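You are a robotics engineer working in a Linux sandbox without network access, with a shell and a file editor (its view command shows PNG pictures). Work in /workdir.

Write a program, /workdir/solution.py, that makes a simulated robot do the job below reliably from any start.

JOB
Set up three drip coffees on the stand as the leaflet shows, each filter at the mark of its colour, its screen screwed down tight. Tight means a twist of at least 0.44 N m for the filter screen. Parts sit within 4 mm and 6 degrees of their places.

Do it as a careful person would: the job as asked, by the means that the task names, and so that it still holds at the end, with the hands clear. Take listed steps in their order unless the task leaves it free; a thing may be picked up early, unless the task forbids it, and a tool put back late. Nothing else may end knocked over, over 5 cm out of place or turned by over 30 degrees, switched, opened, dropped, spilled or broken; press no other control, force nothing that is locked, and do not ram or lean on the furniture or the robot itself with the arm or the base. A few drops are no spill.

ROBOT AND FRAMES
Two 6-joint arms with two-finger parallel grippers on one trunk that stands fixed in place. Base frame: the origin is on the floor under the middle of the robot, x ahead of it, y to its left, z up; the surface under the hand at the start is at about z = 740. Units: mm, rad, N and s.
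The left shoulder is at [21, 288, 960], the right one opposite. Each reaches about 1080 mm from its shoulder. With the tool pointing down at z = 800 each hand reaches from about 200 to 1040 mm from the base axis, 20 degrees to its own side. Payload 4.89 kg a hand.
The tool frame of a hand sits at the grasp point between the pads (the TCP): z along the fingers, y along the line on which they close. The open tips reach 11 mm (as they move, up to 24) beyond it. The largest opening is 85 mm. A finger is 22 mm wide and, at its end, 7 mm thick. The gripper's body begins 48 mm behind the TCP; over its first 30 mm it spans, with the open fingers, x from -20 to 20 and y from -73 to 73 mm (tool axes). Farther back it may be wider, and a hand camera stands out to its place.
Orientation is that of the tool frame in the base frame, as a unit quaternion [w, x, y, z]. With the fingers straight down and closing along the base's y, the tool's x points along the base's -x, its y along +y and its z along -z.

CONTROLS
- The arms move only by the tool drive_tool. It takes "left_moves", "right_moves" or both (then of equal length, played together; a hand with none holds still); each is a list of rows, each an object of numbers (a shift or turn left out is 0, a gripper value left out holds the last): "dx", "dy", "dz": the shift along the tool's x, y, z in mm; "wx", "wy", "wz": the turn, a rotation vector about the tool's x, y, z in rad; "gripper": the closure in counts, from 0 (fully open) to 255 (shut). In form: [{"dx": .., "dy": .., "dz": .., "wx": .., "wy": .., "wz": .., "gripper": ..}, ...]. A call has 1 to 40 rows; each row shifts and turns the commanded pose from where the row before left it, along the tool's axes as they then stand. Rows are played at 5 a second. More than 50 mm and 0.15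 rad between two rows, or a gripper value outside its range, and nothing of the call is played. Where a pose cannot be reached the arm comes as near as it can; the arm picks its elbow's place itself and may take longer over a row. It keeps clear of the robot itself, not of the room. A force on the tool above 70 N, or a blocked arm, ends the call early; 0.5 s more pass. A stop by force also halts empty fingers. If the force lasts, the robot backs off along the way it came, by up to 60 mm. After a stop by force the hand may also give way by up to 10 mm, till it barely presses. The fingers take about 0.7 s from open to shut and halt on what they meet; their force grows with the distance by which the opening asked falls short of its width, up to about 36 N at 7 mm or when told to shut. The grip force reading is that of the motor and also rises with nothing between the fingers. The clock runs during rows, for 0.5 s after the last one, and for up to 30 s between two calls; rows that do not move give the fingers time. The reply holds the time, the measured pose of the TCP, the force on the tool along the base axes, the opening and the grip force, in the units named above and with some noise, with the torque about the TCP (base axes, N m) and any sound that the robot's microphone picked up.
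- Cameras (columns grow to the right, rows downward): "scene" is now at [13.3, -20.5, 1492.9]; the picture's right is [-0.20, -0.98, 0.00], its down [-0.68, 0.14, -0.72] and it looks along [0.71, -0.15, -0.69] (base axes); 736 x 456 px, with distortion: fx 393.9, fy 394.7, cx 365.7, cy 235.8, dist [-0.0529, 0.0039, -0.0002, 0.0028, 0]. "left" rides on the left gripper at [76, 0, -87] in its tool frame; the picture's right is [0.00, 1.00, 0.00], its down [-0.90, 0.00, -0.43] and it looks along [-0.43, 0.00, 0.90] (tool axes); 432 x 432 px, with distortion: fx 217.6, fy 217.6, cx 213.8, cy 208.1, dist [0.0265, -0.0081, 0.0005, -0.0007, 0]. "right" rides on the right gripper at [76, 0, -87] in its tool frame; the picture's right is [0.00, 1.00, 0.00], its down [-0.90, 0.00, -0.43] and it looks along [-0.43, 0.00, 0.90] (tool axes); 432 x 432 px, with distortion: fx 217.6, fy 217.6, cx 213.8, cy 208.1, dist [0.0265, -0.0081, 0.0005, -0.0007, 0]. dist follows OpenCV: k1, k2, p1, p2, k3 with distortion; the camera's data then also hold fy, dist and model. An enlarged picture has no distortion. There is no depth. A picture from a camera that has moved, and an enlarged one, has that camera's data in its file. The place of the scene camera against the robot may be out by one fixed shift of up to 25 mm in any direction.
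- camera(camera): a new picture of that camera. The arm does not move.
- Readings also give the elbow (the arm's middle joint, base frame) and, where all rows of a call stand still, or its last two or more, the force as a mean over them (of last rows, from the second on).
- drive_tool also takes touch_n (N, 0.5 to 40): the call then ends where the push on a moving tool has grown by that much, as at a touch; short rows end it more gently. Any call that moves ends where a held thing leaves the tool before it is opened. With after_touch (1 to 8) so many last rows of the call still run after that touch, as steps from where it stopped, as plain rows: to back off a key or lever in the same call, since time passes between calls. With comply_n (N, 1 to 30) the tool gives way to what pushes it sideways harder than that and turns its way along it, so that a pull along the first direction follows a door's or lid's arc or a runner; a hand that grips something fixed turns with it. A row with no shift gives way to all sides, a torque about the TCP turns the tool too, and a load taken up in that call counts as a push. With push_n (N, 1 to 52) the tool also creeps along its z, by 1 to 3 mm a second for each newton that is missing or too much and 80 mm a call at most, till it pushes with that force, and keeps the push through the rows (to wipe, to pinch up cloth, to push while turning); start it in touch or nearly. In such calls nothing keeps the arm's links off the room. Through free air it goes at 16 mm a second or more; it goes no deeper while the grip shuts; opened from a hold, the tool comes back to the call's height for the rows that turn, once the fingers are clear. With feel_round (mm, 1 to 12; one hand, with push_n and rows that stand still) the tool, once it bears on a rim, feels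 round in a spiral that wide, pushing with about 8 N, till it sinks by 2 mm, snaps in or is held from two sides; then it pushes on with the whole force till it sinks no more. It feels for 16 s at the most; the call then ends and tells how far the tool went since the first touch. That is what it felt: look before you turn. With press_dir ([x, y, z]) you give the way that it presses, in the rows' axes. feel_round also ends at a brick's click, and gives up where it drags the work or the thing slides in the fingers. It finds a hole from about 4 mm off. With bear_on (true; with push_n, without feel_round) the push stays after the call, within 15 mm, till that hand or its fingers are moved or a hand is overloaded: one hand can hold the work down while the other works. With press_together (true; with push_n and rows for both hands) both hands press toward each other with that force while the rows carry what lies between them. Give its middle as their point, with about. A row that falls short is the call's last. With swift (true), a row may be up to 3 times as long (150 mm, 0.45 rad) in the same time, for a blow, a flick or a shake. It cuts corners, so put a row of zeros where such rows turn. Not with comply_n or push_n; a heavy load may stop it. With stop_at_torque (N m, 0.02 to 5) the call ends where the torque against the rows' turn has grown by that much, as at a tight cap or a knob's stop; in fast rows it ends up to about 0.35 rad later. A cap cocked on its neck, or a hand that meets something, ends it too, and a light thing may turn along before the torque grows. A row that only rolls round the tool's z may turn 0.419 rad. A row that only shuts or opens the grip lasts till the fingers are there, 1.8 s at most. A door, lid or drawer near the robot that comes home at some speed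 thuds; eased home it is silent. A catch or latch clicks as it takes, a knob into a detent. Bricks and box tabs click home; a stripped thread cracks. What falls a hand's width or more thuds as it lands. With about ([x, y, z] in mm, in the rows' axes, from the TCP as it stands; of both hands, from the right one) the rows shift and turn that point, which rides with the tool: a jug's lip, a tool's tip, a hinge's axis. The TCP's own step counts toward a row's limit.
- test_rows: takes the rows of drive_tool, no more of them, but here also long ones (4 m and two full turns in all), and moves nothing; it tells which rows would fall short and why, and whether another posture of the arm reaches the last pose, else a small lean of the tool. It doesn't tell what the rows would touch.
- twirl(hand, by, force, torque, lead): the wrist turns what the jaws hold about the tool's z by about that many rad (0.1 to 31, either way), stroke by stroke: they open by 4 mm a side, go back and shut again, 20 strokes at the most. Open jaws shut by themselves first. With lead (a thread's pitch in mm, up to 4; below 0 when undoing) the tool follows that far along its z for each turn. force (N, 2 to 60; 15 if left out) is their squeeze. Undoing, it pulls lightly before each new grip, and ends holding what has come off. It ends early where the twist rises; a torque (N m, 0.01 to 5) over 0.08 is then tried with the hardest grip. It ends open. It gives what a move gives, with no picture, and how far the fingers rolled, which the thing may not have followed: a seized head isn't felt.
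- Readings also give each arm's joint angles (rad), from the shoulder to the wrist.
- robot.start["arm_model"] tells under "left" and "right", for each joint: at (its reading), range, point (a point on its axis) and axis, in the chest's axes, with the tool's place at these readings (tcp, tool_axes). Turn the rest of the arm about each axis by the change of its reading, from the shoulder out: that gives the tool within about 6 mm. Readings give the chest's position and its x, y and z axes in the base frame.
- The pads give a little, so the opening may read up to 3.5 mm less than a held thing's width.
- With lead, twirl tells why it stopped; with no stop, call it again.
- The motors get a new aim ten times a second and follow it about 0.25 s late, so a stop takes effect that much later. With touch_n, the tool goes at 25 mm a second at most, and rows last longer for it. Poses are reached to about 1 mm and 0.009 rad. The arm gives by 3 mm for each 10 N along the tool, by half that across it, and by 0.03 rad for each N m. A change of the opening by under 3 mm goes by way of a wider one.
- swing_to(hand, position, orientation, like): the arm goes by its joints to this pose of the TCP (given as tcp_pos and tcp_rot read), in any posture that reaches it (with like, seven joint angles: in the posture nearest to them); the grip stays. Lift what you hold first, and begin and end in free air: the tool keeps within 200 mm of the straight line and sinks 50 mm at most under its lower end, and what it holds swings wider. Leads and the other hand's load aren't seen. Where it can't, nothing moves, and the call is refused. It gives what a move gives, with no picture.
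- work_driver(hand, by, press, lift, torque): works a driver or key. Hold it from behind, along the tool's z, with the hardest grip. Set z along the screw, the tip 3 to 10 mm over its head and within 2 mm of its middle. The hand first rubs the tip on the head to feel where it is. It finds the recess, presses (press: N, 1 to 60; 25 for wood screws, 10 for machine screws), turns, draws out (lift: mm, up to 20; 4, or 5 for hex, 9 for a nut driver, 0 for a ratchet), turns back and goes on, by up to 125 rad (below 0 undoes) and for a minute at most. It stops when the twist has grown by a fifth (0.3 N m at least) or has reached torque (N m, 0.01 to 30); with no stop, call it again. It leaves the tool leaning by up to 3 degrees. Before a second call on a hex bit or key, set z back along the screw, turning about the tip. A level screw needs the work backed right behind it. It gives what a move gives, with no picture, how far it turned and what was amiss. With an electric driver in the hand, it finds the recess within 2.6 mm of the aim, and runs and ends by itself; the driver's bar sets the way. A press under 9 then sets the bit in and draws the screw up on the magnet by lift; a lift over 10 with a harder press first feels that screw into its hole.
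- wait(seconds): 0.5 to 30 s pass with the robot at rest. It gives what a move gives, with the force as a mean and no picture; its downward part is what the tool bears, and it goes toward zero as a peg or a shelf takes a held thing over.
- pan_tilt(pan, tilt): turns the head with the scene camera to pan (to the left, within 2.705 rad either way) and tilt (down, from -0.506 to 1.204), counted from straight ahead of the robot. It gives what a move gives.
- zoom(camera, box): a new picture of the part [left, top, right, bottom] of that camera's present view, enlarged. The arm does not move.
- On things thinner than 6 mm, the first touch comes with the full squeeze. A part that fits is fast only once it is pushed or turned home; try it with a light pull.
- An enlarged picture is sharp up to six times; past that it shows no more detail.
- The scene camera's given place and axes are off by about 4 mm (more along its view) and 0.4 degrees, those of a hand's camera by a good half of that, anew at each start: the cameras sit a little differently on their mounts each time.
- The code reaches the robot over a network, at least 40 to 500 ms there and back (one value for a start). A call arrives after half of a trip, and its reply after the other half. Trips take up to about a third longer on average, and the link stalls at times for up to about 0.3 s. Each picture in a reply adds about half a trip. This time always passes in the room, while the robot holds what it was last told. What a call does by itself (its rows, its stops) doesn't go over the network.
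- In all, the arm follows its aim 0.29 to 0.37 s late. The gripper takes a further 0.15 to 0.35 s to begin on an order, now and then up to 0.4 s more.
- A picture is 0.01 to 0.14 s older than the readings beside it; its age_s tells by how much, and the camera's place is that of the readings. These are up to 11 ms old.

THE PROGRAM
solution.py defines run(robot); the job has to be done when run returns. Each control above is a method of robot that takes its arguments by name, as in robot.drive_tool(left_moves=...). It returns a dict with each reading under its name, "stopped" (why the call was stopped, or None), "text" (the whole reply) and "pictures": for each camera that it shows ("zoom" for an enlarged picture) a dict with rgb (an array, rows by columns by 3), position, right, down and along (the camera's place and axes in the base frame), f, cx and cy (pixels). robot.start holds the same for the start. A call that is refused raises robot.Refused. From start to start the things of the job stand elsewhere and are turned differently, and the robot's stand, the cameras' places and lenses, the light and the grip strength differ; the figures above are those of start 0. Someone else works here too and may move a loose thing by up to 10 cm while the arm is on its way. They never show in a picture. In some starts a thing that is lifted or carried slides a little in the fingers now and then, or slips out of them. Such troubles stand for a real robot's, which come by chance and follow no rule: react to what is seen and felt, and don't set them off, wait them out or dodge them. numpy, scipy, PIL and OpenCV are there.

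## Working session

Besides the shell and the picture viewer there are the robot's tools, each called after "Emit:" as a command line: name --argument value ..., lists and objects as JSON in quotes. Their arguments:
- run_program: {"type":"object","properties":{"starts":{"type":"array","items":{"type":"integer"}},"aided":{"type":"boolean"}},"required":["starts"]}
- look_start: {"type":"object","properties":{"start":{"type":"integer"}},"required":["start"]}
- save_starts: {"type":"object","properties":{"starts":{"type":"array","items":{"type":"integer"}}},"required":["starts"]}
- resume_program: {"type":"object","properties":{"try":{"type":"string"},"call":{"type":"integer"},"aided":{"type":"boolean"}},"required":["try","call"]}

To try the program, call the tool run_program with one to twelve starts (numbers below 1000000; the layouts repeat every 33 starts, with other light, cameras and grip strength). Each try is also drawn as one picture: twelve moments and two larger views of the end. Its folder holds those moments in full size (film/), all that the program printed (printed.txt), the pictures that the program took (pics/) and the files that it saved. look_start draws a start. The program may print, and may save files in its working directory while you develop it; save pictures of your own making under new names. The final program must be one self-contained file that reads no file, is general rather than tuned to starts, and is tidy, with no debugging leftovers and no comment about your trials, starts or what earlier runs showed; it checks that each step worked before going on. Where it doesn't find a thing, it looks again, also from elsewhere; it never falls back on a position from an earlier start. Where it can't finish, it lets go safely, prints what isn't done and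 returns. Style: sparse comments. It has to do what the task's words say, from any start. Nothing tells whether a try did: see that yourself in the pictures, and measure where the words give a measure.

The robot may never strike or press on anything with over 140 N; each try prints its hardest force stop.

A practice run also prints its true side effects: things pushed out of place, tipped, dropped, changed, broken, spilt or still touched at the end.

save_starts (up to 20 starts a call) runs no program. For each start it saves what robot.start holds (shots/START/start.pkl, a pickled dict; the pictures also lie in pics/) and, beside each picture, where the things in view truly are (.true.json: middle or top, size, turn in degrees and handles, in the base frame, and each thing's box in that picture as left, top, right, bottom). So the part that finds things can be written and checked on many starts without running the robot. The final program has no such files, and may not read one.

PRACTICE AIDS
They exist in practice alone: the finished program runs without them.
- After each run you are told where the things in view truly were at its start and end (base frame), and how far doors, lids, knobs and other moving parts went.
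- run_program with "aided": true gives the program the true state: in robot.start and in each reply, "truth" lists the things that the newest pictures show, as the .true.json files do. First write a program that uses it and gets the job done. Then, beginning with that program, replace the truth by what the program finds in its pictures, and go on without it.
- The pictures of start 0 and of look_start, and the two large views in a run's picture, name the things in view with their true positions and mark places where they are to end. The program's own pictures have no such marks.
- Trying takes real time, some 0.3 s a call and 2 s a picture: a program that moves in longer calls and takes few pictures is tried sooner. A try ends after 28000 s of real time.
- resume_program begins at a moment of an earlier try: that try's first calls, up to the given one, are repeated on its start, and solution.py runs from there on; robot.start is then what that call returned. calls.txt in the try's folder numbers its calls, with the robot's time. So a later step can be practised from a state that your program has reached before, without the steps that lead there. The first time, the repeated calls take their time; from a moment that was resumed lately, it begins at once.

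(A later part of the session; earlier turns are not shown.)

```bash
cd /workdir && cat src/d_arm.py
```

```text
# ---------------------------------------------------------------- the arm and the room

SIDES = {'left': -1.0, 'right': 1.0}
ARM_BASE = np.array([60.0, -420.0, 960.0])
WRIST = 242.0
ROLL_LIMIT = np.radians(170)
CAMERA = np.array([76.0, 0.0, -87.0])
CAMERA_AXES = np.array([[0, -0.903, -0.43], [1, 0, 0], [0, -0.43, 0.903]])
PARKED = {'left': np.array([330.0, 430.0, 1000.0]), 'right': np.array([300.0, -520.0, 1000.0])}
ROOMY = 25.0


def tool(heading, lean=0.0):
    """Fingers down with the camera toward the heading; lean tips the fingers that way and the camera up."""
    return spin(heading) @ turn(np.multiply.outer(lean, (0, -1.0, 0))) @ np.diag([1.0, -1.0, -1.0])


def tip_length(opening):
    return np.sqrt(57.5 ** 2 - (opening / 2 - 5.5) ** 2) - 33


@lru_cache(maxsize=None)
def hand_balls(opening):
    """The hand as balls (x, y, z, radius) in the tool frame."""
    y, tip = opening / 2, tip_length(opening)
    upper, lower = np.array([55 + opening / 12, -63.5 - 0.28 * opening]), np.array([y + 25.7, tip - 51])
    finger = [(8, y + 3.5, tip - back, 3.5) for back in (3, 14, 25, 35)] + [
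        (4, y + 10, tip - 11, 4), (4, y + 10, tip - 22, 4), (6, y + 15, tip - 38, 8),
        (12, y + 7.7, tip - 44.5, 7.5), (13, y / 2 + 10.5, tip / 2 - 61, 6.5),
        (9, *lower, 7), (9, *(lower + upper) / 2, 8), (9, *upper, 8)]
    body = [(0, 14, -84, 24), (0, -14, -84, 24), (0, 0, -108, 40), (0, 0, -145, 42), (0, 0, -190, 45),
            (82, 0, -100, 27), (55, 0, -118, 14)] + [(-38, side, z, 15) for side in (-8, 8) for z in (-78, -100)]
    return np.array([(i * x, j * y, z, r) for x, y, z, r in finger for i in (-1, 1) for j in (-1, 1)] + body)


def posture(side, position, rotation):
    """For tool poses: the reach to spare, the wrist's roll, and the arm as balls."""
    mirror = np.array([1, SIDES[side], 1])
    x, y, z = (rotation[..., i] * mirror for i in range(3))
    wrist = position * mirror - WRIST * z - ARM_BASE
    heading = np.arctan2(wrist[..., 1], wrist[..., 0]) - np.arcsin(134 / np.maximum(norm(wrist[..., :2]), 135))
    across = np.stack([-np.sin(heading), np.cos(heading), 0 * heading], -1)
    link = unit(np.cross(z, across))
    end = wrist - 100 * link - 134 * across
    span = norm(end)[..., None]
    along = (425 ** 2 - 392 ** 2 + span ** 2) / (2 * span)
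    elbow = along * unit(end) + np.sqrt(np.maximum(425 ** 2 - along ** 2, 0)) * np.cross(unit(end), across)
    centres = np.stack([wrist, wrist - 20 * z, wrist - 50 * link] + [end + d * across for d in (-10, 45, 100, 150)]
                       + [end + t * (elbow - end) + 7 * across for t in (0.15, 0.3, 0.45, 0.6, 0.8, 1)], -2)
    balls = np.concatenate([(centres + ARM_BASE) * mirror, np.full(centres.shape[:-1] + (1,), 47.0)], -1)
    spare = np.where(np.abs(dot(z, across)) < 0.945, 817 - span[..., 0], -1)
    return spare, np.arctan2(dot(link, y), -dot(link, x)), balls


def place_balls(balls, position, rotation):
    centres = position[..., None, :] + balls[:, :3] @ np.swapaxes(rotation, -1, -2)
    return np.concatenate([centres, np.broadcast_to(balls[:, 3:], centres.shape[:-1] + (1,))], -1)


def load_balls(shape, middle, axis):
    rings = [ring(r, z - shape.height / 2, 12) for r, low, high in shape.blocks for z in (low, high)]
    points = middle + np.concatenate(rings) @ swing(UP, axis).T
    return np.c_[points, np.zeros(len(points))]


class Part:
    def __init__(self, shape, colour, pose):
        self.shape, self.colour, self.pose, self.well = shape, colour, pose, None

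    def __str__(self):
        return f'{self.colour} {self.shape.name}' if self.shape in TINTED else self.shape.name


class Room:
    """What is known of the table and all on it."""

    def __init__(self):
        self.stand = self.leaflet = self.table = None
        self.boards, self.parts, self.marks = [], [], []
        self.other_arm = np.zeros((0, 4))

    def loose(self):
        return [part for part in self.parts if part.well is None]

    def stack(self, well):
        return sorted((part for part in self.parts if part.well == well), key=lambda part: part.pose[2])

    def wells(self, stand=None):
        stand = self.stand if stand is None else stand
        return stand[..., None, :3] + WELLS @ np.swapaxes(spin(stand[..., 5]), -1, -2)

    def solids(self, skip, flat_things):
        """(middle, axes, half sizes, is round, allowance). Low flat things are known well and allow more."""
        def box(pose, middle, size, allowance=0, pitch=0.0):
            axes = spin(pose[5])
            return pose[:3] + axes @ middle, axes @ turn((0, pitch, 0)), np.array(size) / 2, False, allowance

        yield box(self.table, (550, 1150, 400), (800, 1000, 2400))
        yield box(self.table, (650, 600, 620), (320, 320, 760))
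        yield box(self.leaflet, (110, 0, 112), (80, 426, 305), pitch=np.radians(30))
        if flat_things:
            yield box(self.table, (0, 0, -100), (3000, 3000, 200), 12)
            yield box(self.stand, (0, 0, 0), (270, 110, 24), 6)
        for board in self.boards:
            yield box(board, (0, 0, 0), (260, 330, 8), 7 * flat_things)
            for y in (-162, 162):
                yield box(board, (0, y, 3), (260, 8, 14), 3 * flat_things)
        for part in self.parts:
            if part not in skip:
                axes = swing(UP, axis_of(part.pose))
                for r, low, high in part.shape.blocks:
                    yield (part.pose[:3] + axes[:, 2] * (low + high - part.shape.height) / 2, axes,
                           np.array([r, r, (high - low) / 2]), True, 0)

    def clearance(self, balls, skip=(), flat_things=True):
        """The least gap between each set of balls and the things of the room, up to ROOMY."""
        x, y, z, radius = flat = np.ascontiguousarray(balls.reshape(-1, 4).T, np.float32)
        gap = np.full(len(x), ROOMY, np.float32)
        for middle, axes, half, is_round, allowance in self.solids(skip, flat_things):
            (cx, cy, cz), (ex, ey, ez) = middle.tolist(), (np.abs(axes) @ half + ROOMY).tolist()
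            near = np.flatnonzero((np.abs(y - cy) < ey + radius) & (np.abs(z - cz) < ez + radius)
                                  & (np.abs(x - cx) < ex + radius))
            if len(near):
                local = np.abs((flat[:3, near].T - middle) @ axes)
                if is_round:
                    local[:, 0], local[:, 1] = norm(local[:, :2]), 0
                over = local - half
                distance = norm(np.maximum(over, 0)) + np.minimum(over.max(1), 0)
                gap[near] = np.minimum(gap[near], distance - radius[near] + allowance)
        for bx, by, bz, size in self.other_arm.tolist():
            gap = np.minimum(gap, np.sqrt((x - bx) ** 2 + (y - by) ** 2 + (z - bz) ** 2) - radius - size)
        return gap.reshape(balls.shape[:-1]).min(-1)

    def judge(self, side, position, rotation, balls, skip=()):
        """For tool poses: the reach to spare, the wrist's roll and the clearance of hand and arm."""
        spare, roll, arm = posture(side, position, rotation)
        spare = np.where(np.abs(roll) < ROLL_LIMIT, spare, -1)
        gap, able = np.full(spare.shape, -ROOMY), spare > 0
        if able.any():
            hand = place_balls(balls, position[able], rotation[able])
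            gap[able] = self.clearance(np.concatenate([hand, arm[able]], -2), skip)
        return spare, roll, gap

    def route(self, side, start, goal, balls, skip=()):
        """Tool poses from start to goal that rise clear of everything on the way, or None."""
        (p0, r0), (p1, r1) = start, goal
        x, y, z, w = Rotation.from_matrix(r1 @ r0.T).as_quat(canonical=True)
        twist = 2 * np.arctan2(z, w)
        rest = turn_vector(spin(-twist) @ r1 @ r0.T)
        floor = 12 + max([TABLE + 30] + [part.pose[2] + part.shape.height / 2 + 6
                                         for part in self.loose() if part not in skip])
        low = max(p[2] - (place_balls(balls, p, r) @ (0, 0, 1, -1)).min() for p, r in (start, goal))
        lowest = floor + low if norm(p1[:2] - p0[:2]) > 90 else 0
        base = ARM_BASE * (1, SIDES[side], 1)
        best = None
        for pull, rise in sorted(grid([0, 50, 130, 260], [0, 25, 60, 110, 180]).tolist(), key=sum):
            corners = [np.r_[(p + pull * unit((base - p) * (1, 1, 0)))[:2], max(p[2], lowest, min(p0[2], p1[2])) + rise]
                       for p in (p0, p1)]
            for angle in (twist, twist - np.copysign(2 * np.pi, twist)):
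                steps = int(max(norm(corners[1] - corners[0]) / 40, (abs(angle) + norm(rest)) / 0.14)) + 1
                up, down = (int(np.ceil(norm(a - b) / 30)) for a, b in zip(corners, (p0, p1)))
                positions = np.concatenate([np.linspace(p0, corners[0], up, endpoint=False),
                                            np.linspace(*corners, steps, endpoint=False),
                                            np.linspace(corners[1], p1, down + 1)])
                t = np.clip((np.arange(len(positions)) - up) / steps, 0, 1)
                rotations = spin(t * angle) @ turn(np.outer(t, rest)) @ r0
                spare, roll, _ = posture(side, positions, rotations)
                if (spare[1:].min() < 2 or np.abs(np.diff(roll)).max() > 1
                        or np.abs(roll[1:]).max() > max(ROLL_LIMIT, abs(roll[0]))):
                    continue
                fine = [np.concatenate([a, (a[1:] + a[:-1]) / 2]) for a in (positions, rotations)]
                gap = self.clearance(arm_balls(side, *fine, balls), skip)
                wanted = np.minimum(gap[0] + 0.3 * norm(fine[0] - p0), gap[len(t) - 1] + 0.3 * norm(fine[0] - p1))
                short = (np.minimum(wanted - 2, 16) - gap).max()
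                if short <= 0:
                    return positions, rotations
                if gap.min() >= min(6, gap[0], gap[len(t) - 1]) and (best is None or short < best[0]):
                    best = short, (positions, rotations)


def arm_balls(side, position, rotation, balls):
    return np.concatenate([place_balls(balls, position, rotation), posture(side, position, rotation)[2]], -2)


class Hand:
    def __init__(self, robot, side, readings):
        self.robot, self.side, self.readings = robot, side, readings
        self.lens, self.mount = robot.start['pictures'][side], np.zeros(6)
        self.span, self.part, self.held = 85.0, None, None

    def read(self, name):
        return self.readings[f'{self.side}_{name}']

    @property
    def position(self):
        return np.array(self.read('tcp_pos'), float)

    @property
    def rotation(self):
        return Rotation.from_quat(np.roll(self.read('tcp_rot'), -1)).as_matrix()

    def balls(self):
        own = hand_balls(self.span)
        return np.concatenate([own, load_balls(self.part.shape, *self.held)]) if self.part else own

    def drive(self, rows, **options):
        """Plays rows; gives the reason if they were stopped."""
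        for first in range(0, len(rows), 40):
            self.readings.update(self.robot.drive_tool(**{self.side + '_moves': rows[first:first + 40]}, **options))
            if self.readings['stopped']:
                break
        return self.readings['stopped']

    def follow(self, positions, rotations, **options):
        shifts = apply(rotations[:-1].transpose(0, 2, 1), np.diff(positions, axis=0))
        turns = turn_vector(rotations[:-1].transpose(0, 2, 1) @ rotations[1:])
        rows = [dict(zip(('dx', 'dy', 'dz', 'wx', 'wy', 'wz'), row)) for row in np.c_[shifts, turns].tolist()]
        return self.drive(rows + [{'dz': 0.0}] * (not options), **options)

    def move(self, position, rotation=None, step=25.0, **options):
        start = self.rotation
        change = np.zeros(3) if rotation is None else turn_vector(rotation @ start.T)
        count = int(max(norm(position - self.position) / step, norm(change) / 0.12)) + 2
        return self.follow(np.linspace(self.position, position, count),
                           turn(np.linspace(0 * change, change, count)) @ start, **options)

    def glide(self, position, rotation=None, step=25.0):
        if self.move(position, rotation, step):
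            raise Trouble(f'the {self.side} hand was stopped')

    def feel(self, position, force=4.0):
        """Goes slowly toward a position; tells whether it touched something."""
        return bool(self.move(position, step=3.5, touch_n=force))

    def aim(self, point, target):
        """Brings a point of the tool frame right over a target; the last bit goes by the wrist, which is finer."""
        for _ in range(5):
            position, rotation = self.position, self.rotation
            miss = (target - position - rotation @ point) * (1, 1, 0)
            if norm(miss) < 0.35:
                return
            if norm(miss) > 1.4:
                self.glide(position + miss)
                continue
            lever = rotation @ (point + (0, 0, WRIST))
            tilted = turn(np.cross(lever, miss - UP * (miss @ lever) / lever[2]) / (lever @ lever)) @ rotation
            self.glide(position + WRIST * (tilted - rotation)[:, 2], tilted)

    def open(self, span):
        if span != self.span:
            self.drive([{'gripper': int(np.clip(3 * (85.3 - span), 0, 255)) if span < 85 else 0}])
        self.span, self.part = span, None

    def close(self, width):
        """Shuts the fingers; tells whether they hold something that wide."""
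        self.drive([{'gripper': 255}])
        self.span = width
        return self.holds()

    def holds(self):
        return -4.5 < self.read('opening') - self.span < 2.5

    def picture(self, point, radius):
        """An enlarged picture of all within a radius of the point."""
        x, y, z = ((point - self.position) @ self.rotation - CAMERA) @ CAMERA_AXES
        z, size = max(z, 50), np.array(self.lens['rgb'].shape[1::-1])
        half = np.clip(self.lens['f'] * radius * norm(np.array([x, y, z])) / z ** 2, 36, size.min() / 2)
        centre = np.clip((self.lens['cx'], self.lens['cy']) + self.lens['f'] * np.array([x, y]) / z, half, size - half)
        box = [int(v) for v in np.r_[centre - half, centre + half]]
        reply = self.robot.zoom(camera=self.side, box=box)
        return Picture(reply['pictures']['zoom'], self.mount)
```

```bash
cd /workdir && cat src/e_plan.py
```

```text
# ---------------------------------------------------------------- planning

# Width where it is held, opening to take it, height of the fingertips over its foot.
GRIPS = {GLASS: (56, 74, 42), SAUCER: (80, 85, 6), CUP: (56, 74, 25), SCREEN: (16, 36, 30.5), LID: (18, 38, 24)}
# Height of each part's foot in the stack; the screen's is where it meets the thread.
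SEATS = {GLASS: TABLE + 12, SAUCER: TABLE + 77, CUP: TABLE + 87, SCREEN: TABLE + 110, LID: TABLE + 131}
THREAD = 5.0
LEANS = np.radians([0, 10, 20, 30, 38, 45, 52, 58])
HEADINGS = np.radians(np.arange(0, 360, 15))
BACK = 65.0
NEVER = 1e3


def grip_offset(shape, lean):
    """The middle of a held part in the tool frame."""
    width, _, height = GRIPS[shape]
    x = -9 * min(1, lean / 0.8)
    rise = shape.height / 2 - height - (x + 11) * np.sin(lean)
    return np.array([x, 0, tip_length(width)]) + rise * tool(0, lean)[2]


def grip_pose(shape, pose, heading, lean):
    rotation = swing(UP, axis_of(pose)) @ tool(heading, lean)
    return pose[:3] - rotation @ grip_offset(shape, lean), rotation


@lru_cache(maxsize=None)
def lookout(shape, lean):
    """From where a part is set down to where the camera sees its seat past it, for heading 0."""
    rotation, middle = tool(0, lean), grip_offset(shape, lean)

    def bearing(points):
        return np.arctan2(CAMERA[0] - points[:, 0], points[:, 2] - CAMERA[2])

    hidden = bearing(load_balls(shape, middle, rotation[2])).min()
    for back in range(0, 200, 5):
        shift = np.array([-back, 0, shape.height + 22])
        seat = middle + (ring(31, (27 if shape is SCREEN else 8) - shape.height / 2, 12) - shift) @ rotation
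        if bearing(seat).max() < hidden:
            break
    return shift


def strain(spare, roll, gap):
    cost = 40 / (np.maximum(gap, 0) + 1) + 30 / (np.maximum(spare, 0) + 2) + 2 * ramp(np.abs(roll), 2.5, 3)
    return np.where((gap < 2.5) | (spare < 3), NEVER, cost)


def grip_costs(room, side, shape, pose, skip, placing):
    """Cost and wrist roll, by lean and heading, of taking a part at a pose or of setting it down there."""
    stops = []
    for lean in LEANS:
        position, rotation = grip_pose(shape, pose, HEADINGS, lean)
        above = spin(HEADINGS) @ lookout(shape, lean) if placing else 30 * UP
        stops.append([position, position - BACK / 2 * rotation[..., 2], position - BACK * rotation[..., 2],
                      position + (42 if placing else 15) * UP, position + above])
    rotations = swing(UP, axis_of(pose)) @ np.array([tool(HEADINGS, lean) for lean in LEANS])
    stops = np.swapaxes(stops, 0, 1)
    width, opening, _ = GRIPS[shape]
    spare, roll, gap = room.judge(side, stops, np.broadcast_to(rotations, stops.shape + (3,)),
                                  hand_balls(min(opening, width + 10) if placing else opening), skip)
    spare[1:] += 15 * (spare[1:] > 3)
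    return strain(spare.min(0), roll[0], gap.min(0)), roll[0]


def transfers(take, give):
    """(cost, lean, heading to take, heading to give) of the best ways from one pose to another."""
    (take_cost, take_roll), (give_cost, give_roll) = take, give
    rolled, lean = np.abs(take_roll[:, :, None] - give_roll[:, None]), LEANS[:, None, None]
    cost = (take_cost[:, :, None] + give_cost[:, None] + 5 * lean + rolled * (0.2 + lean)
            + NEVER * ((lean > 0.3) & (rolled > 2.6)))
    best = zip(*np.unravel_index(np.argsort(cost, axis=None)[:6], cost.shape))
    return [(cost[i, j, k], LEANS[i], HEADINGS[j], HEADINGS[k]) for i, j, k in best if cost[i, j, k] < NEVER]


def free_spots(room, part, near):
    """Poses of a part on flat, free places of the table and boards, the handiest first."""
    places = room.table[:3] + grid(np.arange(70, 380, 25), np.arange(-500, 501, 25), [0])
    radius, flat = part.shape.radius, np.ones(len(places), bool)
    for board in room.boards:
        outside = (np.abs((places - board[:3]) @ spin(board[5]))[:, :2] - (130, 165)).max(1)
        flat &= np.abs(outside + 4) > radius + 14
        places[outside < 0, 2] = TABLE + 8
    gap = np.min([norm(places[:, :2] - other.pose[:2]) - other.shape.radius for other in room.parts]
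                 + [(np.abs((places - room.stand[:3]) @ spin(room.stand[5]))[:, :2] - (135, 55)).max(1),
                    -((places - room.leaflet[:3]) @ spin(room.leaflet[5]))[:, 0]], 0) - radius
    cost = norm(places[:, :2] - near) - 4 * np.minimum(gap, 60)
    poses = combine(places + UP * part.shape.height / 2, tilts(0))
    return [group[0] for group in peaks(poses[flat & (gap > 22)], -cost[flat & (gap > 22)], 70, 8)]


HOLD_HEIGHT = SEATS[CUP] + 33
KNOB_HEIGHT = SEATS[SCREEN] + 28.5 + tip_length(16)
DISC_HEIGHT = SEATS[SCREEN] - THREAD + 2 + tip_length(16)


def longest_run(flags):
    edges = np.flatnonzero(np.diff(np.r_[0, flags, 0])).reshape(-1, 2)
    return edges[np.argmax(np.diff(edges))] if len(edges) else (0, 0)


def screwing_plan(room, well, skip=()):
    """(cost, turning side, holding side, holder's pose, headings of a stroke, heading to tighten from) or None."""
    cup = room.stack(well)[2]
    skip, plans = [*skip, *room.stack(well)[2:]], []
    for turner, holder in (('left', 'right'), ('right', 'left')):
        toward = ARM_BASE * (1, SIDES[turner], 1) - cup.pose[:3]
        headings = np.arctan2(toward[1], toward[0]) + np.radians(np.arange(180, -181, -10))
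        places = np.array([[np.r_[cup.pose[:2], z]] * len(headings)
                           for z in (DISC_HEIGHT, KNOB_HEIGHT - THREAD, KNOB_HEIGHT + 20)])
        turned = np.array([tool(headings)] * 3)
        reach = room.judge(turner, places, turned, hand_balls(24), skip)[0].min(0).max()
        if reach < 3:
            continue
        rotations = np.concatenate([tool(HEADINGS, np.radians(lean)) for lean in (-70, -75, -65)])
        stops = np.r_[cup.pose[:2], HOLD_HEIGHT] - np.multiply.outer((5, 35, 70), rotations[..., 2])
        spare, roll, gap = room.judge(holder, stops, np.array([rotations] * 3), hand_balls(72), skip)
        costs = strain(spare.min(0), roll[0], gap.min(0))
        for i in np.argsort(costs)[:8]:
            if costs[i] >= NEVER:
                break
            balls = arm_balls(holder, stops[0, i], rotations[i], hand_balls(56))
            room.other_arm = balls[balls[:, 3] > 5]
            spare, _, gap = room.judge(turner, places, turned, hand_balls(20), skip)
            room.other_arm = balls[:0]
            first, last = longest_run((spare.min(0) > 0) & (gap[1:].min(0) > 8))
            windows = [(min(gap[0, k:k + 8].min(), 15), k) for k in range(first, last - 7)]
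            if windows and max(windows)[0] > 2:
                deep_gap, k = max(windows)
                cost = costs[i] + 40 / (deep_gap + 1) + 60 / (reach + 2) + 40 / (last - first)
                plans.append((cost, turner, holder, (stops[0, i], rotations[i]), headings[[first, last - 1]],
                              headings[k]))
    return min(plans, key=lambda plan: plan[0], default=None)


def wells_in_reach(room, stands, spare):
    """Whether, for these poses of the stand, an upright hand gets above every screen."""
    places = room.wells(stands) * (1, 1, 0) + UP * (KNOB_HEIGHT + 20)
    upright = np.broadcast_to(tool(0), places.shape + (3,))
    return np.max([posture(side, places, upright)[0] for side in SIDES], 0).min(-1) > spare


def stand_move(room, skip=()):
    """The nearest pose of the stand with all wells in reach, to which the way is free; or None."""
    moves = grid(np.arange(-150, 21, 6), np.arange(-90, 91, 6), [0], [0], [0], np.radians(np.arange(-60, 61, 4)))
    moves = moves[wells_in_reach(room, room.stand + moves, 12)]
    moves = moves[np.argsort(norm(moves[:, :2]) + 150 * np.abs(moves[:, 5]))]
    rim = np.concatenate([join(line_edges(rectangle(0, 0, 270, 110, z), 12))[0] for z in (-6, 12)])
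    balls = np.c_[rim, np.zeros(len(rim))]
    room.other_arm = balls[:0]
    least = min(8, room.clearance(place_balls(balls, room.stand[:3], spin(room.stand[5])), skip, False) - 1)
    for batch in np.array_split(moves, len(moves) // 100 + 1):
        way = room.stand + np.multiply.outer((0.25, 0.5, 0.75, 1), batch)
        swept = place_balls(balls, way[..., :3], spin(way[..., 5]))
        free = (room.clearance(swept, skip, False).min(0) > least) & (swept[-1, ..., 0].min(-1) > room.table[0] + 15)
        if free.any():
            return room.stand + batch[np.argmax(free)]
    return None
```

```bash
cd /workdir && cat src/f_job.py; cat dev/log.py
```

```text
# ---------------------------------------------------------------- the job

STEPS = (GLASS, SAUCER, CUP, SCREEN, LID)
LOOSE = np.array([15, 15, 6, 0.3, 0.3, 1e-3])
STANDING = np.array([6, 6, 0.7, 0.01, 0.01, 1e-3])
SURE = 0.42
TIGHT = 0.54


class Job:
    def __init__(self, robot):
        self.robot, self.room = robot, Room()
        readings = dict(robot.start)
        self.hands = {side: Hand(robot, side, readings) for side in SIDES}
        self.scene_shift = np.zeros(3)
        self.tight = set()

    # ---- getting about

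    def other(self, hand):
        return next(other for other in self.hands.values() if other is not hand)

    def travel(self, hand, position, rotation, skip=(), alone=True):
        other = self.other(hand)
        if alone:
            self.park(other)
        balls = arm_balls(other.side, other.position, other.rotation, other.balls())
        self.room.other_arm = balls[balls[:, 3] > 5]
        path = self.room.route(hand.side, (hand.position, hand.rotation), (position, rotation), hand.balls(), skip)
        self.room.other_arm = balls[:0]
        if path is None:
            raise Trouble(f'no free way for the {hand.side} hand')
        if hand.follow(*path):
            raise Trouble(f'the {hand.side} hand was stopped on its way')
        if norm(hand.position - position) > 4 or norm(turn_vector(rotation @ hand.rotation.T)) > 0.02:
            hand.glide(position, rotation)
        if norm(hand.position - position) > 8:
            raise Trouble(f'the {hand.side} hand did not get there')

    def park(self, hand):
        if norm(hand.position - PARKED[hand.side]) < 15:
            return
        if self.room.table is None:
            hand.glide(PARKED[hand.side], tool(np.pi), 40)
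        else:
            self.travel(hand, PARKED[hand.side], tool(np.pi), alone=False)

    def viewpoints(self, hand, point, distance):
        """Poses from which a hand's camera looks at a point, with their costs and wrist rolls."""
        rotations = np.concatenate([tool(HEADINGS, lean) for lean in LEANS[:6]])
        positions = point - rotations @ (CAMERA + distance * CAMERA_AXES[:, 2])
        spare, roll, gap = self.room.judge(hand.side, positions, rotations, hand.balls())
        return positions, rotations, strain(spare, roll, gap - 15) + 6 * np.repeat(LEANS[:6], len(HEADINGS)), roll

    # ---- seeing

    def overview(self):
        """The whole table from the head, then its thirds enlarged."""
        for hand in self.hands.values():
            self.park(hand)
        self.robot.pan_tilt(pan=0.0, tilt=0.72)
        lens, pictures = self.robot.start['pictures']['scene'], []
        size = np.array(lens['rgb'].shape[1::-1])
        for u, v, width in ((0.07, -0.04, 0.73), (-0.26, 0, 0.35), (0.08, 0, 0.35), (0.42, 0, 0.35)):
            centre, half = (lens['cx'], lens['cy']) + lens['f'] * np.array([u, v]), lens['f'] * width * size / size[0]
            box = [int(x) for x in np.r_[np.maximum(centre - half, 0), np.minimum(centre + half, size)]]
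            pictures.append(Picture(self.robot.zoom(camera='scene', box=box)['pictures']['zoom']))
        return pictures

    def survey(self):
        """Finds the stand, the furniture and the loose parts with the head camera."""
        room, pictures = self.room, self.overview()
        wide, thirds = pictures[0], pictures[1:]

        def correct():
            for picture in pictures:
                picture.remount(np.r_[self.scene_shift @ picture.given[1], 0, 0, 0])

        correct()
        xs, ys, height = np.arange(560, 1100, 8), np.arange(-700, 500, 8), TABLE + 12
        for picture in thirds[1], thirds[0], thirds[2]:
            score, stand = find_rigid(picture, STAND, xs, ys[picture.shows(grid([830], ys, [height]), 30)], height,
                                      np.arange(0, 360, 5), 6.0, FLAT + (0, 0, 15 * (room.stand is None), 0, 0, 0))[0]
            if score > SURE:
                break
        if room.stand is None:
            if score < SURE:
                raise Trouble('the stand is not to be seen')
            self.scene_shift[2] = height - stand[2]
            correct()
            room.stand = np.r_[stand[:2], height, stand[3:]]
            self.read_marks(picture)
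        elif score > SURE and norm(room.wells(stand) - room.wells()).max() > 10:
            self.stand_moved(stand)
        room.table = find_rigid(wide, TABLE_TOP, np.arange(500, 760, 6), np.arange(-350, 150, 6), TABLE,
                                np.arange(-6, 7, 1.5), 6.0)[0][1]
        room.leaflet = find_rigid(wide, LEAFLET, np.arange(850, 1250, 10), np.arange(-500, 300, 10), TABLE,
                                  np.arange(-42, 43, 3), 8.0)[0][1]
        found = [find_rigid(wide, BOARD, xs, room.table[1] + side * np.arange(80, 480, 8), TABLE + 4,
                            np.arange(-45, 46, 3), 7.0)[0] for side in (1, -1)]
        room.boards = [pose for score, pose in found if score > 0.3]
        self.note_parts(thirds, room.table[:2] + (340, 0), 800)

    def read_marks(self, picture):
        stand = self.room.stand
        u, v = np.int32(picture.project(stand[:3] + np.array(MARKS) @ spin(stand[5]).T) + 0.5).T
        shares = picture.paints[:len(COLOURS), v, u].mean(1).T
        self.room.marks = [COLOURS[i] for i in linear_sum_assignment(-shares)[1]]

    def stand_moved(self, stand):
        room = self.room
        for part in room.parts:
            if part.well is not None:
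                part.pose[:3] = stand[:3] + spin(stand[5] - room.stand[5]) @ (part.pose[:3] - room.stand[:3])
        room.stand = stand

    def missing(self):
        """(shape, colour) of each part that is still needed and has no known place."""
        wanted = [(shape, colour if shape in TINTED else 'tint') for shape in STEPS for colour in COLOURS]
        for part in self.room.parts + [hand.part for hand in self.hands.values() if hand.part]:
            wanted.remove((part.shape, part.colour))
        return wanted

    def note_parts(self, pictures, centre, radius):
        """Looks for loose parts round a point of the table, and brings their places up to date."""
        room = self.room
        area = room.table[:2] + grid(np.arange(15, 640, 4), np.arange(-585, 586, 4))
        card = (area - room.leaflet[:2]) @ spin(room.leaflet[5])[:2, :2]
        stand = np.abs((area - room.stand[:2]) @ spin(room.stand[5])[:2, :2])
        area = area[(norm(area - centre) < radius) & ~((card[:, 0] > -15) & (np.abs(card[:, 1]) < 225))
                    & (stand > (140, 60)).any(1)]
        near = [part for part in room.loose() if norm(part.pose[:2] - centre) < radius + 110]
        kinds = list(dict.fromkeys([(part.shape, part.colour) for part in near] + self.missing()))
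        sights = [(score, kind, pose) for picture in pictures for kind in kinds
                  for score, pose in find_parts(picture, *kind, area) if score > SURE]
        taken = []
        for _, kind, pose in sorted(sights, key=lambda sight: -sight[0]):
            room_for = self.missing().count(kind) + sum((part.shape, part.colour) == kind for part in near)
            if (sum(other == kind for other, _ in taken) < room_for
                    and all(norm(pose[:2] - place[:2]) > 0.7 * (kind[0].radius + other[0].radius) for other, place in taken)):
                taken.append((kind, pose))
        for kind in kinds:
            known = [part for part in near if (part.shape, part.colour) == kind]
            poses = [pose for other, pose in taken if other == kind]
            cost = np.array([[min(norm(pose[:2] - part.pose[:2]), 300) for part in known]
                             + [130] * self.missing().count(kind) for pose in poses])
            for i, j in zip(*linear_sum_assignment(cost)) if poses else ():
                if j >= len(known):
                    room.parts.append(Part(*kind, poses[i]))
                elif cost[i, j] < 130:
                    known[j].pose = poses[i]

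    def search(self):
        """Looks over the table with the hand cameras for parts that the head does not see."""
        for x, y in grid([150, 400], [-400, -130, 130, 400]):
            if not self.missing():
                return
            hand, point = self.hands['left' if y > 0 else 'right'], self.room.table[:3] + (x, y, 20)
            positions, rotations, costs, _ = self.viewpoints(hand, point, 340)
            if costs.min() < NEVER:
                self.travel(hand, positions[np.argmin(costs)], rotations[np.argmin(costs)])
                self.note_parts([hand.picture(point, 230)], point[:2], 230)

    def calibrate(self):
        """Each hand looks at the stand from several sides; that also shows how far off the head camera is."""
        room, stands = self.room, []
        for hand in self.hands.values():
            pictures = []
            for wish, distance in ((0, 330), (1.3, 230), (2.6, 330), (-1.5, 260)):
                positions, rotations, costs, roll = self.viewpoints(hand, room.stand[:3], distance)
                best = np.argmin(costs + 8 * np.abs(roll - wish))
                if costs[best] < NEVER:
                    self.travel(hand, positions[best], rotations[best])
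                    pictures.append(hand.picture(room.stand[:3], 165))
            hand.mount, stand = calibrate(pictures, room.stand)
            stands.append(stand)
        shift = np.mean(stands, 0)[:3] - room.stand[:3]
        self.scene_shift += shift
        room.stand = np.mean(stands, 0)
        for pose in [room.table, room.leaflet] + room.boards + [part.pose for part in room.parts]:
            pose[:3] += shift

    def measure(self, hand, part, pose, spread=LOOSE, reach=9):
        """(score, pose) of a part that is near the given pose, from a close picture."""
        shape = part.shape
        picture = hand.picture(pose[:3], np.hypot(shape.radius, shape.height / 2) + reach + 3)
        near = np.arange(-reach, reach + 1, 3)
        poses = combine(pose[:3] + grid(near, near, near[np.abs(near) < spread[2]]),
                        pose[3:] + tilts(2 if spread[3] > 0.1 else 0))
        return picture.best_fit(shape, poses, pose, spread, part.colour, tries=8)

    def sight_stand(self, hand):
        room = self.room
        picture = hand.picture(room.stand[:3], 165)
        near = np.arange(-12, 13, 3)
        score, pose = find_rigid(picture, STAND, room.stand[0] + near, room.stand[1] + near, room.stand[2],
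                                 np.degrees(room.stand[5]) + np.arange(-4, 5, 2), 3.0)[0]
        if score < 0.3:
            raise Trouble('the stand is not where it was')
        self.stand_moved(pose)

    # ---- taking and setting down

    def pick(self, hand, part, heading, lean):
        """Takes a part and lifts it. Gives False if a closer look calls for another plan."""
        room, shape = self.room, part.shape
        width, opening, tips = GRIPS[shape]
        position, rotation = grip_pose(shape, part.pose, heading, lean)
        hand.open(opening)
        self.travel(hand, position - BACK * rotation[:, 2], rotation)
        expected = part.pose.copy()
        if part.pose[2] < TABLE + 50:
            self.note_parts([hand.picture(part.pose[:3], 170)], part.pose[:2], 150)
        if norm(part.pose[:2] - expected[:2]) > 25:
            return False
        score, pose = self.measure(hand, part, part.pose)
        if score < 0.35:
            room.parts.remove(part)
            raise Trouble(f'the {part} is not where it was')
        part.pose = pose
        position, rotation = grip_pose(shape, pose, heading, lean)
        stops = position - np.outer((0, BACK / 2, BACK), rotation[:, 2])
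        spare, _, gap = room.judge(hand.side, stops, np.array([rotation] * 3), hand_balls(opening), [part])
        if spare.min() < 2 or gap.min() < 2:
            return False
        above = position - min(BACK, (shape.height - tips + 6) / np.cos(lean)) * rotation[:, 2]
        hand.glide(above, rotation)
        if shape is SAUCER:
            hand.aim(np.zeros(3), above)
        if hand.feel(hand.position + (position - above), 5) or not hand.close(width):
            hand.open(opening)
            hand.glide(hand.position - BACK * rotation[:, 2])
            raise Trouble(f'the fingers missed the {part}')
        room.parts.remove(part)
        middle = (pose[:3] - hand.position) @ hand.rotation
        hand.part, hand.held = part, (middle * (1, 0, 1), unit(axis_of(pose) @ hand.rotation * (1, 0, 1)))
        hand.glide(hand.position + 30 * UP, step=12)
        if not hand.holds():
            raise Trouble(f'the {part} slipped out')
        return True

    def inspect(self, hand):
        """Sees how the part sits in the fingers."""
        middle, axis = hand.held
        position, rotation = hand.position, hand.rotation
        score, pose = self.measure(hand, hand.part, pose_of(position + rotation @ middle, rotation @ axis),
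                                   np.array([8, 8, 10, 0.3, 0.3, 1e-3]))
        if not hand.holds():
            raise Trouble(f'the {hand.part} slipped out')
        if score > 0.25:
            hand.held = (pose[:3] - position) @ rotation, axis_of(pose) @ rotation

    def seat(self, shape, well):
        """The pose that a part is to have on its stack."""
        stack = self.room.stack(well)
        under = self.room.wells()[well] if not stack else stack[min(len(stack), 3) - 1].pose
        return pose_of(np.r_[under[:2], SEATS[shape] + shape.height / 2])

    def sight_seat(self, hand, well):
        """Looks past the held part at what it is to stand on."""
        stack = self.room.stack(well)[:3]
        if not stack:
            return self.sight_stand(hand)
        score, pose = self.measure(hand, stack[-1], stack[-1].pose * (1, 1, 1, 0, 0, 0), STANDING)
        if score < 0.3:
            raise Trouble(f'the {stack[-1]} is not on its place any more')
        stack[-1].pose[:2] = pose[:2]

    def place(self, hand, heading, lean, goal, well=None):
        """Sets the held part down at a pose: on a well's stack, or on a free spot."""
        room, part = self.room, hand.part
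        shape, half = part.shape, part.shape.height / 2
        position, rotation = grip_pose(shape, goal, heading, lean)
        self.travel(hand, position + spin(heading) @ lookout(shape, lean), rotation)
        if well is None:
            self.note_parts([hand.picture(goal[:3], 150)], goal[:2], 130)
            if any(norm(other.pose[:2] - goal[:2]) < other.shape.radius + shape.radius + 10 for other in room.parts):
                raise Trouble('the free spot is taken')
            rim = goal[2] - half + 3
        else:
            self.sight_seat(hand, well)
            goal = self.seat(shape, well)
            rim = max([TABLE + 24] + [under.pose[2] + under.shape.height / 2 for under in room.stack(well)])
        target = goal[:3] - half * UP
        self.travel(hand, grip_pose(shape, goal, heading, lean)[0] + (rim - target[2] + 15) * UP, rotation)
        for nudge in np.r_[np.zeros((2, 3)), ring(1.0, 0, 4)]:
< truncated lines 288-352 >
...for skip in [[part] for part in near[:5]] + [near[:count] for count in range(2, 7)]:
            if works(skip):
                for part in skip:
                    aside = np.array([room.table[0] + 170, room.table[1] + 330 * np.sign(part.pose[1] - room.table[1])])
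                    _, plans, spot = self.detour(part, self.costs(part, part.pose, False), aside)
                    if plans:
                        return self.carry(part, plans, spot)
        raise Trouble('there is no room to work')

    def add_one(self, shape):
        """Brings one more part of this shape to its stack, or at least nearer to it."""
        room = self.room
        wells = [well for well in range(3) if len(room.stack(well)) == STEPS.index(shape)]
        pairs = [(part, well) for part in room.loose() for well in wells
                 if part.shape is shape and part.colour in ('tint', room.marks[well])]
        if not pairs:
            raise Trouble(f'a {shape.name} is missing')
        takes = {part: self.costs(part, part.pose, False) for part in dict(pairs)}
        gives = {well: self.costs(part, self.seat(shape, well), True, room.stack(well)[2:3] + room.stack(well)[-1:])
                 for well, part in {well: part for part, well in pairs}.items()}
        options = [(self.plans(takes[part], gives[well]), part, well) for part, well in pairs]

        def rank(option):
            """Far wells come first, so that no hand has to reach over a finished one."""
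            plans, part, well = option
            base = ARM_BASE[:2] * (1, SIDES[plans[0][1]]) if plans else None
            return plans[0][0] - norm(room.wells()[well, :2] - base) / 15 if plans else NEVER + min(
                cost.min() for cost, _ in takes[part].values())

        plans, part, well = min(options, key=rank)
        direct = plans[0][0] if plans else NEVER
        if direct > 20:
            cost, first, spot = self.detour(part, takes[part], np.array([680, room.stand[1]]), gives[well])
            if cost + 2 < direct:
                return self.carry(part, first, spot)
        if plans:
            return self.carry(part, plans, self.seat(shape, well), well)
        self.make_way(part.pose[:2], lambda skip: part not in skip and any(
            cost.min() < NEVER for cost, _ in self.costs(part, part.pose, False, skip).values()))

    # ---- the stand

    def bring_stand(self):
        """Draws the empty stand nearer, by the web between two wells, if a well is too far for an upright hand."""
        room = self.room
        goal = stand_move(room)
        if goal is None:
            return self.make_way(room.stand[:2], lambda skip: stand_move(room, skip) is not None)
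        options = []
        for side, x, quarter in ((s, x, q) for s in SIDES for x in (-47, 47) for q in (-np.pi / 2, np.pi / 2)):
            stops = [(pose[:3] + spin(pose[5]) @ (x, 8, 19.5 + rise), tool(pose[5] + quarter))
                     for pose in (room.stand, goal) for rise in (0, BACK)]
            spare, roll, gap = room.judge(side, *map(np.array, zip(*stops)), hand_balls(62)[16:])
            options.append((strain(spare, roll, gap + 6).max() + NEVER * (np.ptp(roll) > 2), side, x, quarter))
        cost, side, x, quarter = min(options)
        if cost >= NEVER:
            raise Trouble('the stand cannot be taken')
        hand = self.hands[side]
        hand.open(62)
        self.travel(hand, room.stand[:3] + spin(room.stand[5]) @ (x, 8, 19.5 + BACK), tool(room.stand[5] + quarter))
        self.sight_stand(hand)
        web = room.stand[:3] + spin(room.stand[5]) @ (x, 8, 19.5)
        hand.glide(web + 18 * UP, tool(room.stand[5] + quarter))
        if not hand.feel(hand.position - 16 * UP) and hand.close(43):
            hand.glide(hand.position + 5 * UP)
            stopped = hand.move(goal[:3] + spin(goal[5]) @ (x, 8, hand.position[2] - goal[2]), tool(goal[5] + quarter),
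                                step=4, touch_n=8)
            hand.feel(hand.position - 10 * UP, 8)
            angle = np.arctan2(hand.rotation[1, 0], hand.rotation[0, 0]) - quarter
            room.stand = np.r_[(hand.position - spin(angle) @ (x, 8, 0))[:2], room.stand[2:5], angle]
        hand.open(62)
        hand.glide(hand.position + (BACK + 30) * UP)
        self.sight_stand(hand)

    # ---- screwing

    def tighten(self, well):
        """One hand holds the cup while the other screws the screen down."""
        room = self.room
        plan = screwing_plan(room, well)
        if plan is None:
            return self.make_way(room.wells()[well, :2], lambda skip: screwing_plan(room, well, skip) is not None)
        _, turner, holder, (position, rotation), stroke, deep = plan
        turner, holder = self.hands[turner], self.hands[holder]
        cup, screen = room.stack(well)[2:]
        turner.open(26)
        self.travel(turner, np.r_[cup.pose[:2], KNOB_HEIGHT + 20], tool(stroke[0]), [screen])
        holder.open(72)
        self.travel(holder, position - BACK * rotation[:, 2], rotation, alone=False)
        try:
            holder.glide(position - 50 * rotation[:, 2], rotation)
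            holder.aim(np.zeros(3), position - 50 * rotation[:, 2])
            if holder.feel(holder.position + 50 * rotation[:, 2], 5) or not holder.close(56):
                raise Trouble(f'the fingers missed the {cup}')
            centre = (holder.position + 5 * holder.rotation[:, 2])[:2]
            centre += ((cup.pose[:2] - centre) @ unit(rotation[:2, 2])) * unit(rotation[:2, 2])
            self.run_down(turner, centre, stroke, deep)
            self.wrench(turner, holder)
            screen.pose[2] = SEATS[SCREEN] - THREAD + SCREEN.height / 2
            self.tight.add(well)
        finally:
            turner.open(19)
            turner.move(np.r_[turner.position[:2], KNOB_HEIGHT + 20], step=12)
            holder.open(72)
            holder.move(holder.position - BACK * holder.rotation[:, 2], step=15)
        self.park(holder)

    def run_down(self, hand, centre, stroke, deep):
        """Turns the knob stroke by stroke until it resists, and ends with the fingertips on the screen's disc."""
        def roll(heading, now):
            count = int(abs(heading - now) / 0.4) + 1
            if hand.drive([{'wz': (now - heading) / count}] * count):
                raise Trouble('the wrist was stopped')

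        def heading_now():
            angle = np.arctan2(hand.rotation[1, 0], hand.rotation[0, 0]) - stroke.mean()
            return stroke.mean() + (angle + np.pi) % (2 * np.pi) - np.pi

        turned, count = 0.0, int((stroke[0] - stroke[1]) / 0.2)
        while turned < 32:
            roll(stroke[0], heading_now())
            hand.glide(np.r_[centre, max(KNOB_HEIGHT - 1 - turned / 3.5, KNOB_HEIGHT - THREAD)], tool(stroke[0]), 8)
            hand.aim(np.array([0, 0, 20.0]), np.r_[centre, 0])
            if not hand.close(16):
                raise Trouble('the fingers missed the knob')
            stopped = hand.drive([{'dz': 0.5}] + [{'wz': 0.2, 'dz': 0.057}] * count, stop_at_torque=0.15)
            turned += stroke[0] - heading_now()
            hand.open(19 if stopped else 24)
            if stopped:
                roll(deep, heading_now())
                hand.aim(np.array([0, 0, 20.0]), np.r_[centre, 0])
                hand.feel(np.r_[hand.position[:2], DISC_HEIGHT - 4], 6)
                if hand.position[2] < DISC_HEIGHT + 1.8:
                    return
                hand.glide(np.r_[hand.position[:2], KNOB_HEIGHT - 2], step=10)
                turned += 1
        raise Trouble('the screen does not screw down')

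    def wrench(self, hand, holder):
        """The knob alone slips too soon, so the fingertips also bear on the disc while the hand turns."""
        def twist():
            return (holder.read('wrist_torque')[2] - hand.read('wrist_torque')[2]) / -2

        for push in (38, 50, 52):
            idle, start = twist(), hand.position
            if not hand.close(16):
                raise Trouble('the fingers missed the knob')
            hand.drive([{'dz': 0.0}] * 4, push_n=push)
            twists = [0.0]
            while len(twists) <= 20 and min(twists[-2:]) < TIGHT:
                hand.drive([{'wz': 0.06 if twists[-1] < TIGHT else 0.005}], push_n=push)
                twists.append(twist() - idle)
            hand.drive([{'dz': -0.1 * push}] * 3)
            hand.open(19)
            if min(twists[-2:]) >= TIGHT:
                return
            hand.drive([{'dz': -3.0}, {'wz': -0.4}, {'wz': -0.4}, {'wz': -0.4}])
            hand.feel(start - 3 * UP, 6)
        raise Trouble('the screen does not get tight')

    # ---- the whole

    def to_do(self):
        """The next step of the leaflet, or None."""
        room = self.room
        depths = [len(room.stack(well)) for well in range(3)]
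        if not any(depths) and not wells_in_reach(room, room.stand, 6):
            return self.bring_stand
        for well, depth in enumerate(depths):
            if depth == 4 and well not in self.tight:
                return lambda: self.tighten(well)
        return (lambda: self.add_one(STEPS[min(depths)])) if min(depths) < len(STEPS) else None

    def recover(self):
        """After a mishap: empties the hands and looks at the table anew."""
        for hand in self.hands.values():
            if hand.part and not hand.holds():
                hand.open(GRIPS[hand.part.shape][1])
            elif hand.part:
                self.set_aside(hand)
        self.survey()
        self.search()

    def set_aside(self, hand):
        part = hand.part
        lean = np.radians(angle_between(hand.held[1], -UP))
        row = np.argmin(np.abs(LEANS - lean))
        roll = posture(hand.side, hand.position, hand.rotation)[1]
        options = []
        for spot in free_spots(self.room, part, hand.position[:2]):
            cost, rolls = grip_costs(self.room, hand.side, part.shape, spot, [], True)
            cost = cost[row] + np.abs(rolls[row] - roll)
            options.append((cost.min(), HEADINGS[np.argmin(cost)], spot))
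        cost, heading, spot = min(options, key=lambda option: option[0], default=(NEVER, 0, None))
        if cost >= NEVER:
            raise Trouble(f'there is no place for the {part}')
        self.place(hand, heading, LEANS[row], spot)

    def work(self):
        self.survey()
        self.calibrate()
        self.search()
        mishaps, upset = 0, False
        for _ in range(90):
            try:
                if upset:
                    self.recover()
                    upset = False
                step = self.to_do()
                if step is None:
                    return
                step()
            except Trouble as trouble:
                print('Trouble:', trouble)
                mishaps, upset = mishaps + 1, True
                if mishaps > 14:
                    raise


def run(robot):
    job = Job(robot)
    try:
        job.work()
    finally:
        for hand in job.hands.values():
            job.park(hand)


# ---- dev logging
import time as _t, pickle as _pk
_T0=_t.time()
def _now(job): return '%5.0f/%4.0f'%(job.hands['left'].readings['t'],_t.time()-_T0)
_TRUTH={}
def _near(name,p):
    T=[t for t in _TRUTH.get('last') or [] if name in t['name']]
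    if not T: return ''
    t=min(T,key=lambda t:norm(np.array(t['centre'])-p[:3]))
    return 'truth d=%s tilt %s'%(np.round(p[:3]-t['centre'],1),t['tilt'])
class _Spy:
    def __init__(s,robot): s._r=robot; s.start=robot.start; s.Refused=robot.Refused; s.n=0
    def __getattr__(s,name):
        def call(**kw):
            r=getattr(s._r,name)(**kw); s.n+=1
            if r.get('truth') and name=='zoom': _TRUTH['last']=r['truth']
            if name=='drive_tool':
                ex=[l for l in r['text'].split('\n') if not l.startswith(('t:','left','right','chest','head','stopped'))]
                if ex: print('    #%d'%s.n,str(ex)[:260])
                if r['stopped'] and 'as much as was asked' not in r['stopped']: print('    #%d STOP'%s.n,r['stopped'][:160])
            return r
        return call
def _wrap(cls,name,before=None,after=None):
    f=getattr(cls,name)
    def g(self,*a,**k):
        if before: before(self,*a,**k)
        r=f(self,*a,**k)
        if after: after(self,r,*a,**k)
        return r
    setattr(cls,name,g)
_r=lambda v,n=1:np.round(v,n)+0
_wrap(Job,'measure',after=lambda j,r,h,part,pose,*a,**k:print('  #%d measure'%j.robot.n,part,'%.2f'%r[0],_r(r[1][:3]),'moved',_r(r[1][:3]-pose[:3]),'tilt %.1f'%np.degrees(norm(r[1][3:5])),_near(part.shape.name,r[1])))
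_wrap(Job,'inspect',after=lambda j,r,h:print('    held',_r(h.held[0]),_r(np.degrees(h.held[1])),'open',h.read('opening')))
_wrap(Job,'pick',before=lambda j,h,part,hd,ln:print(_now(j),'#%d PICK'%j.robot.n,part,_r(part.pose[:3],0),h.side,'head %.0f lean %.0f'%(np.degrees(hd),np.degrees(ln))))
_wrap(Job,'place',before=lambda j,h,hd,ln,goal,well=None:print(_now(j),'#%d PLACE'%j.robot.n,h.part,_r(goal[:3]),well,'head %.0f'%np.degrees(hd)))
_wrap(Job,'tighten',before=lambda j,w:print(_now(j),'#%d TIGHTEN'%j.robot.n,w))
_wrap(Job,'bring_stand',before=lambda j:print(_now(j),'#%d BRING'%j.robot.n,_r(j.room.stand,2)))
_wrap(Job,'sight_stand',after=lambda j,r,h:print('  stand',_r(j.room.stand,2),_near('stand',j.room.stand)))
_wrap(Hand,'feel',after=lambda h,r,p,*a:print('    feel',h.side,r,'short',_r(h.position-p),'F',h.read('ft_force')))
_wrap(Hand,'aim',after=lambda h,r,point,target:print('    aim',_r((target-h.position-h.rotation@point)[:2],2)))
def _room(j,r=None):
    R=j.room; print(_now(j),'#%d'%j.robot.n,'stand',_r(R.stand,2),R.marks,'table',_r(R.table[[0,1,5]],2),'leaflet',_r(R.leaflet[[0,1,5]],2),'boards',[_r(b[[0,1,5]],2).tolist() for b in R.boards],'missing',[(s.name,c) for s,c in j.missing()],'shift',_r(j.scene_shift))
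_wrap(Job,'survey',after=_room)
_calibrate=calibrate
def calibrate(pictures,stand):
    m,s=_calibrate(pictures,stand); print('  mount',_r(m[:3],2),_r(np.degrees(m[3:]),2),'stand',_r(s[:2],2),_r(np.degrees(s[5]),2),len(pictures),_near('stand',s)); return m,s
def _dump(j,r=None):
    _room(j); R=j.room
    _pk.dump(dict(stand=R.stand,table=R.table,leaflet=R.leaflet,boards=R.boards,marks=R.marks,parts=[(p.shape.name,p.colour,p.pose,p.well) for p in R.parts],mounts={s:h.mount for s,h in j.hands.items()},shift=j.scene_shift),open('room.pkl','wb'))
_wrap(Job,'calibrate',after=_dump)
_plan=screwing_plan
def screwing_plan(*a):
    p=_plan(*a)
    if p and len(a)==2: print('  screwing',round(p[0],1),p[1],'holder z',_r(p[3][1][:,2],2),_r(np.degrees(p[4]),0),round(np.degrees(p[5])))
    return p
_drive=Hand.drive
def _d(h,rows,**o):
    r=_drive(h,rows,**o)
    if 'push_n' in o or 'stop_at_torque' in o: print('    tw',bool(r),h.read('wrist_torque')[2],h.readings[('left' if h.side=='right' else 'right')+'_wrist_torque'][2],h.read('ft_force'),h.read('tcp_pos'),h.read('opening'))
    return r
Hand.drive=_d
_run=run
def run(robot):
    _run(_Spy(robot))
```

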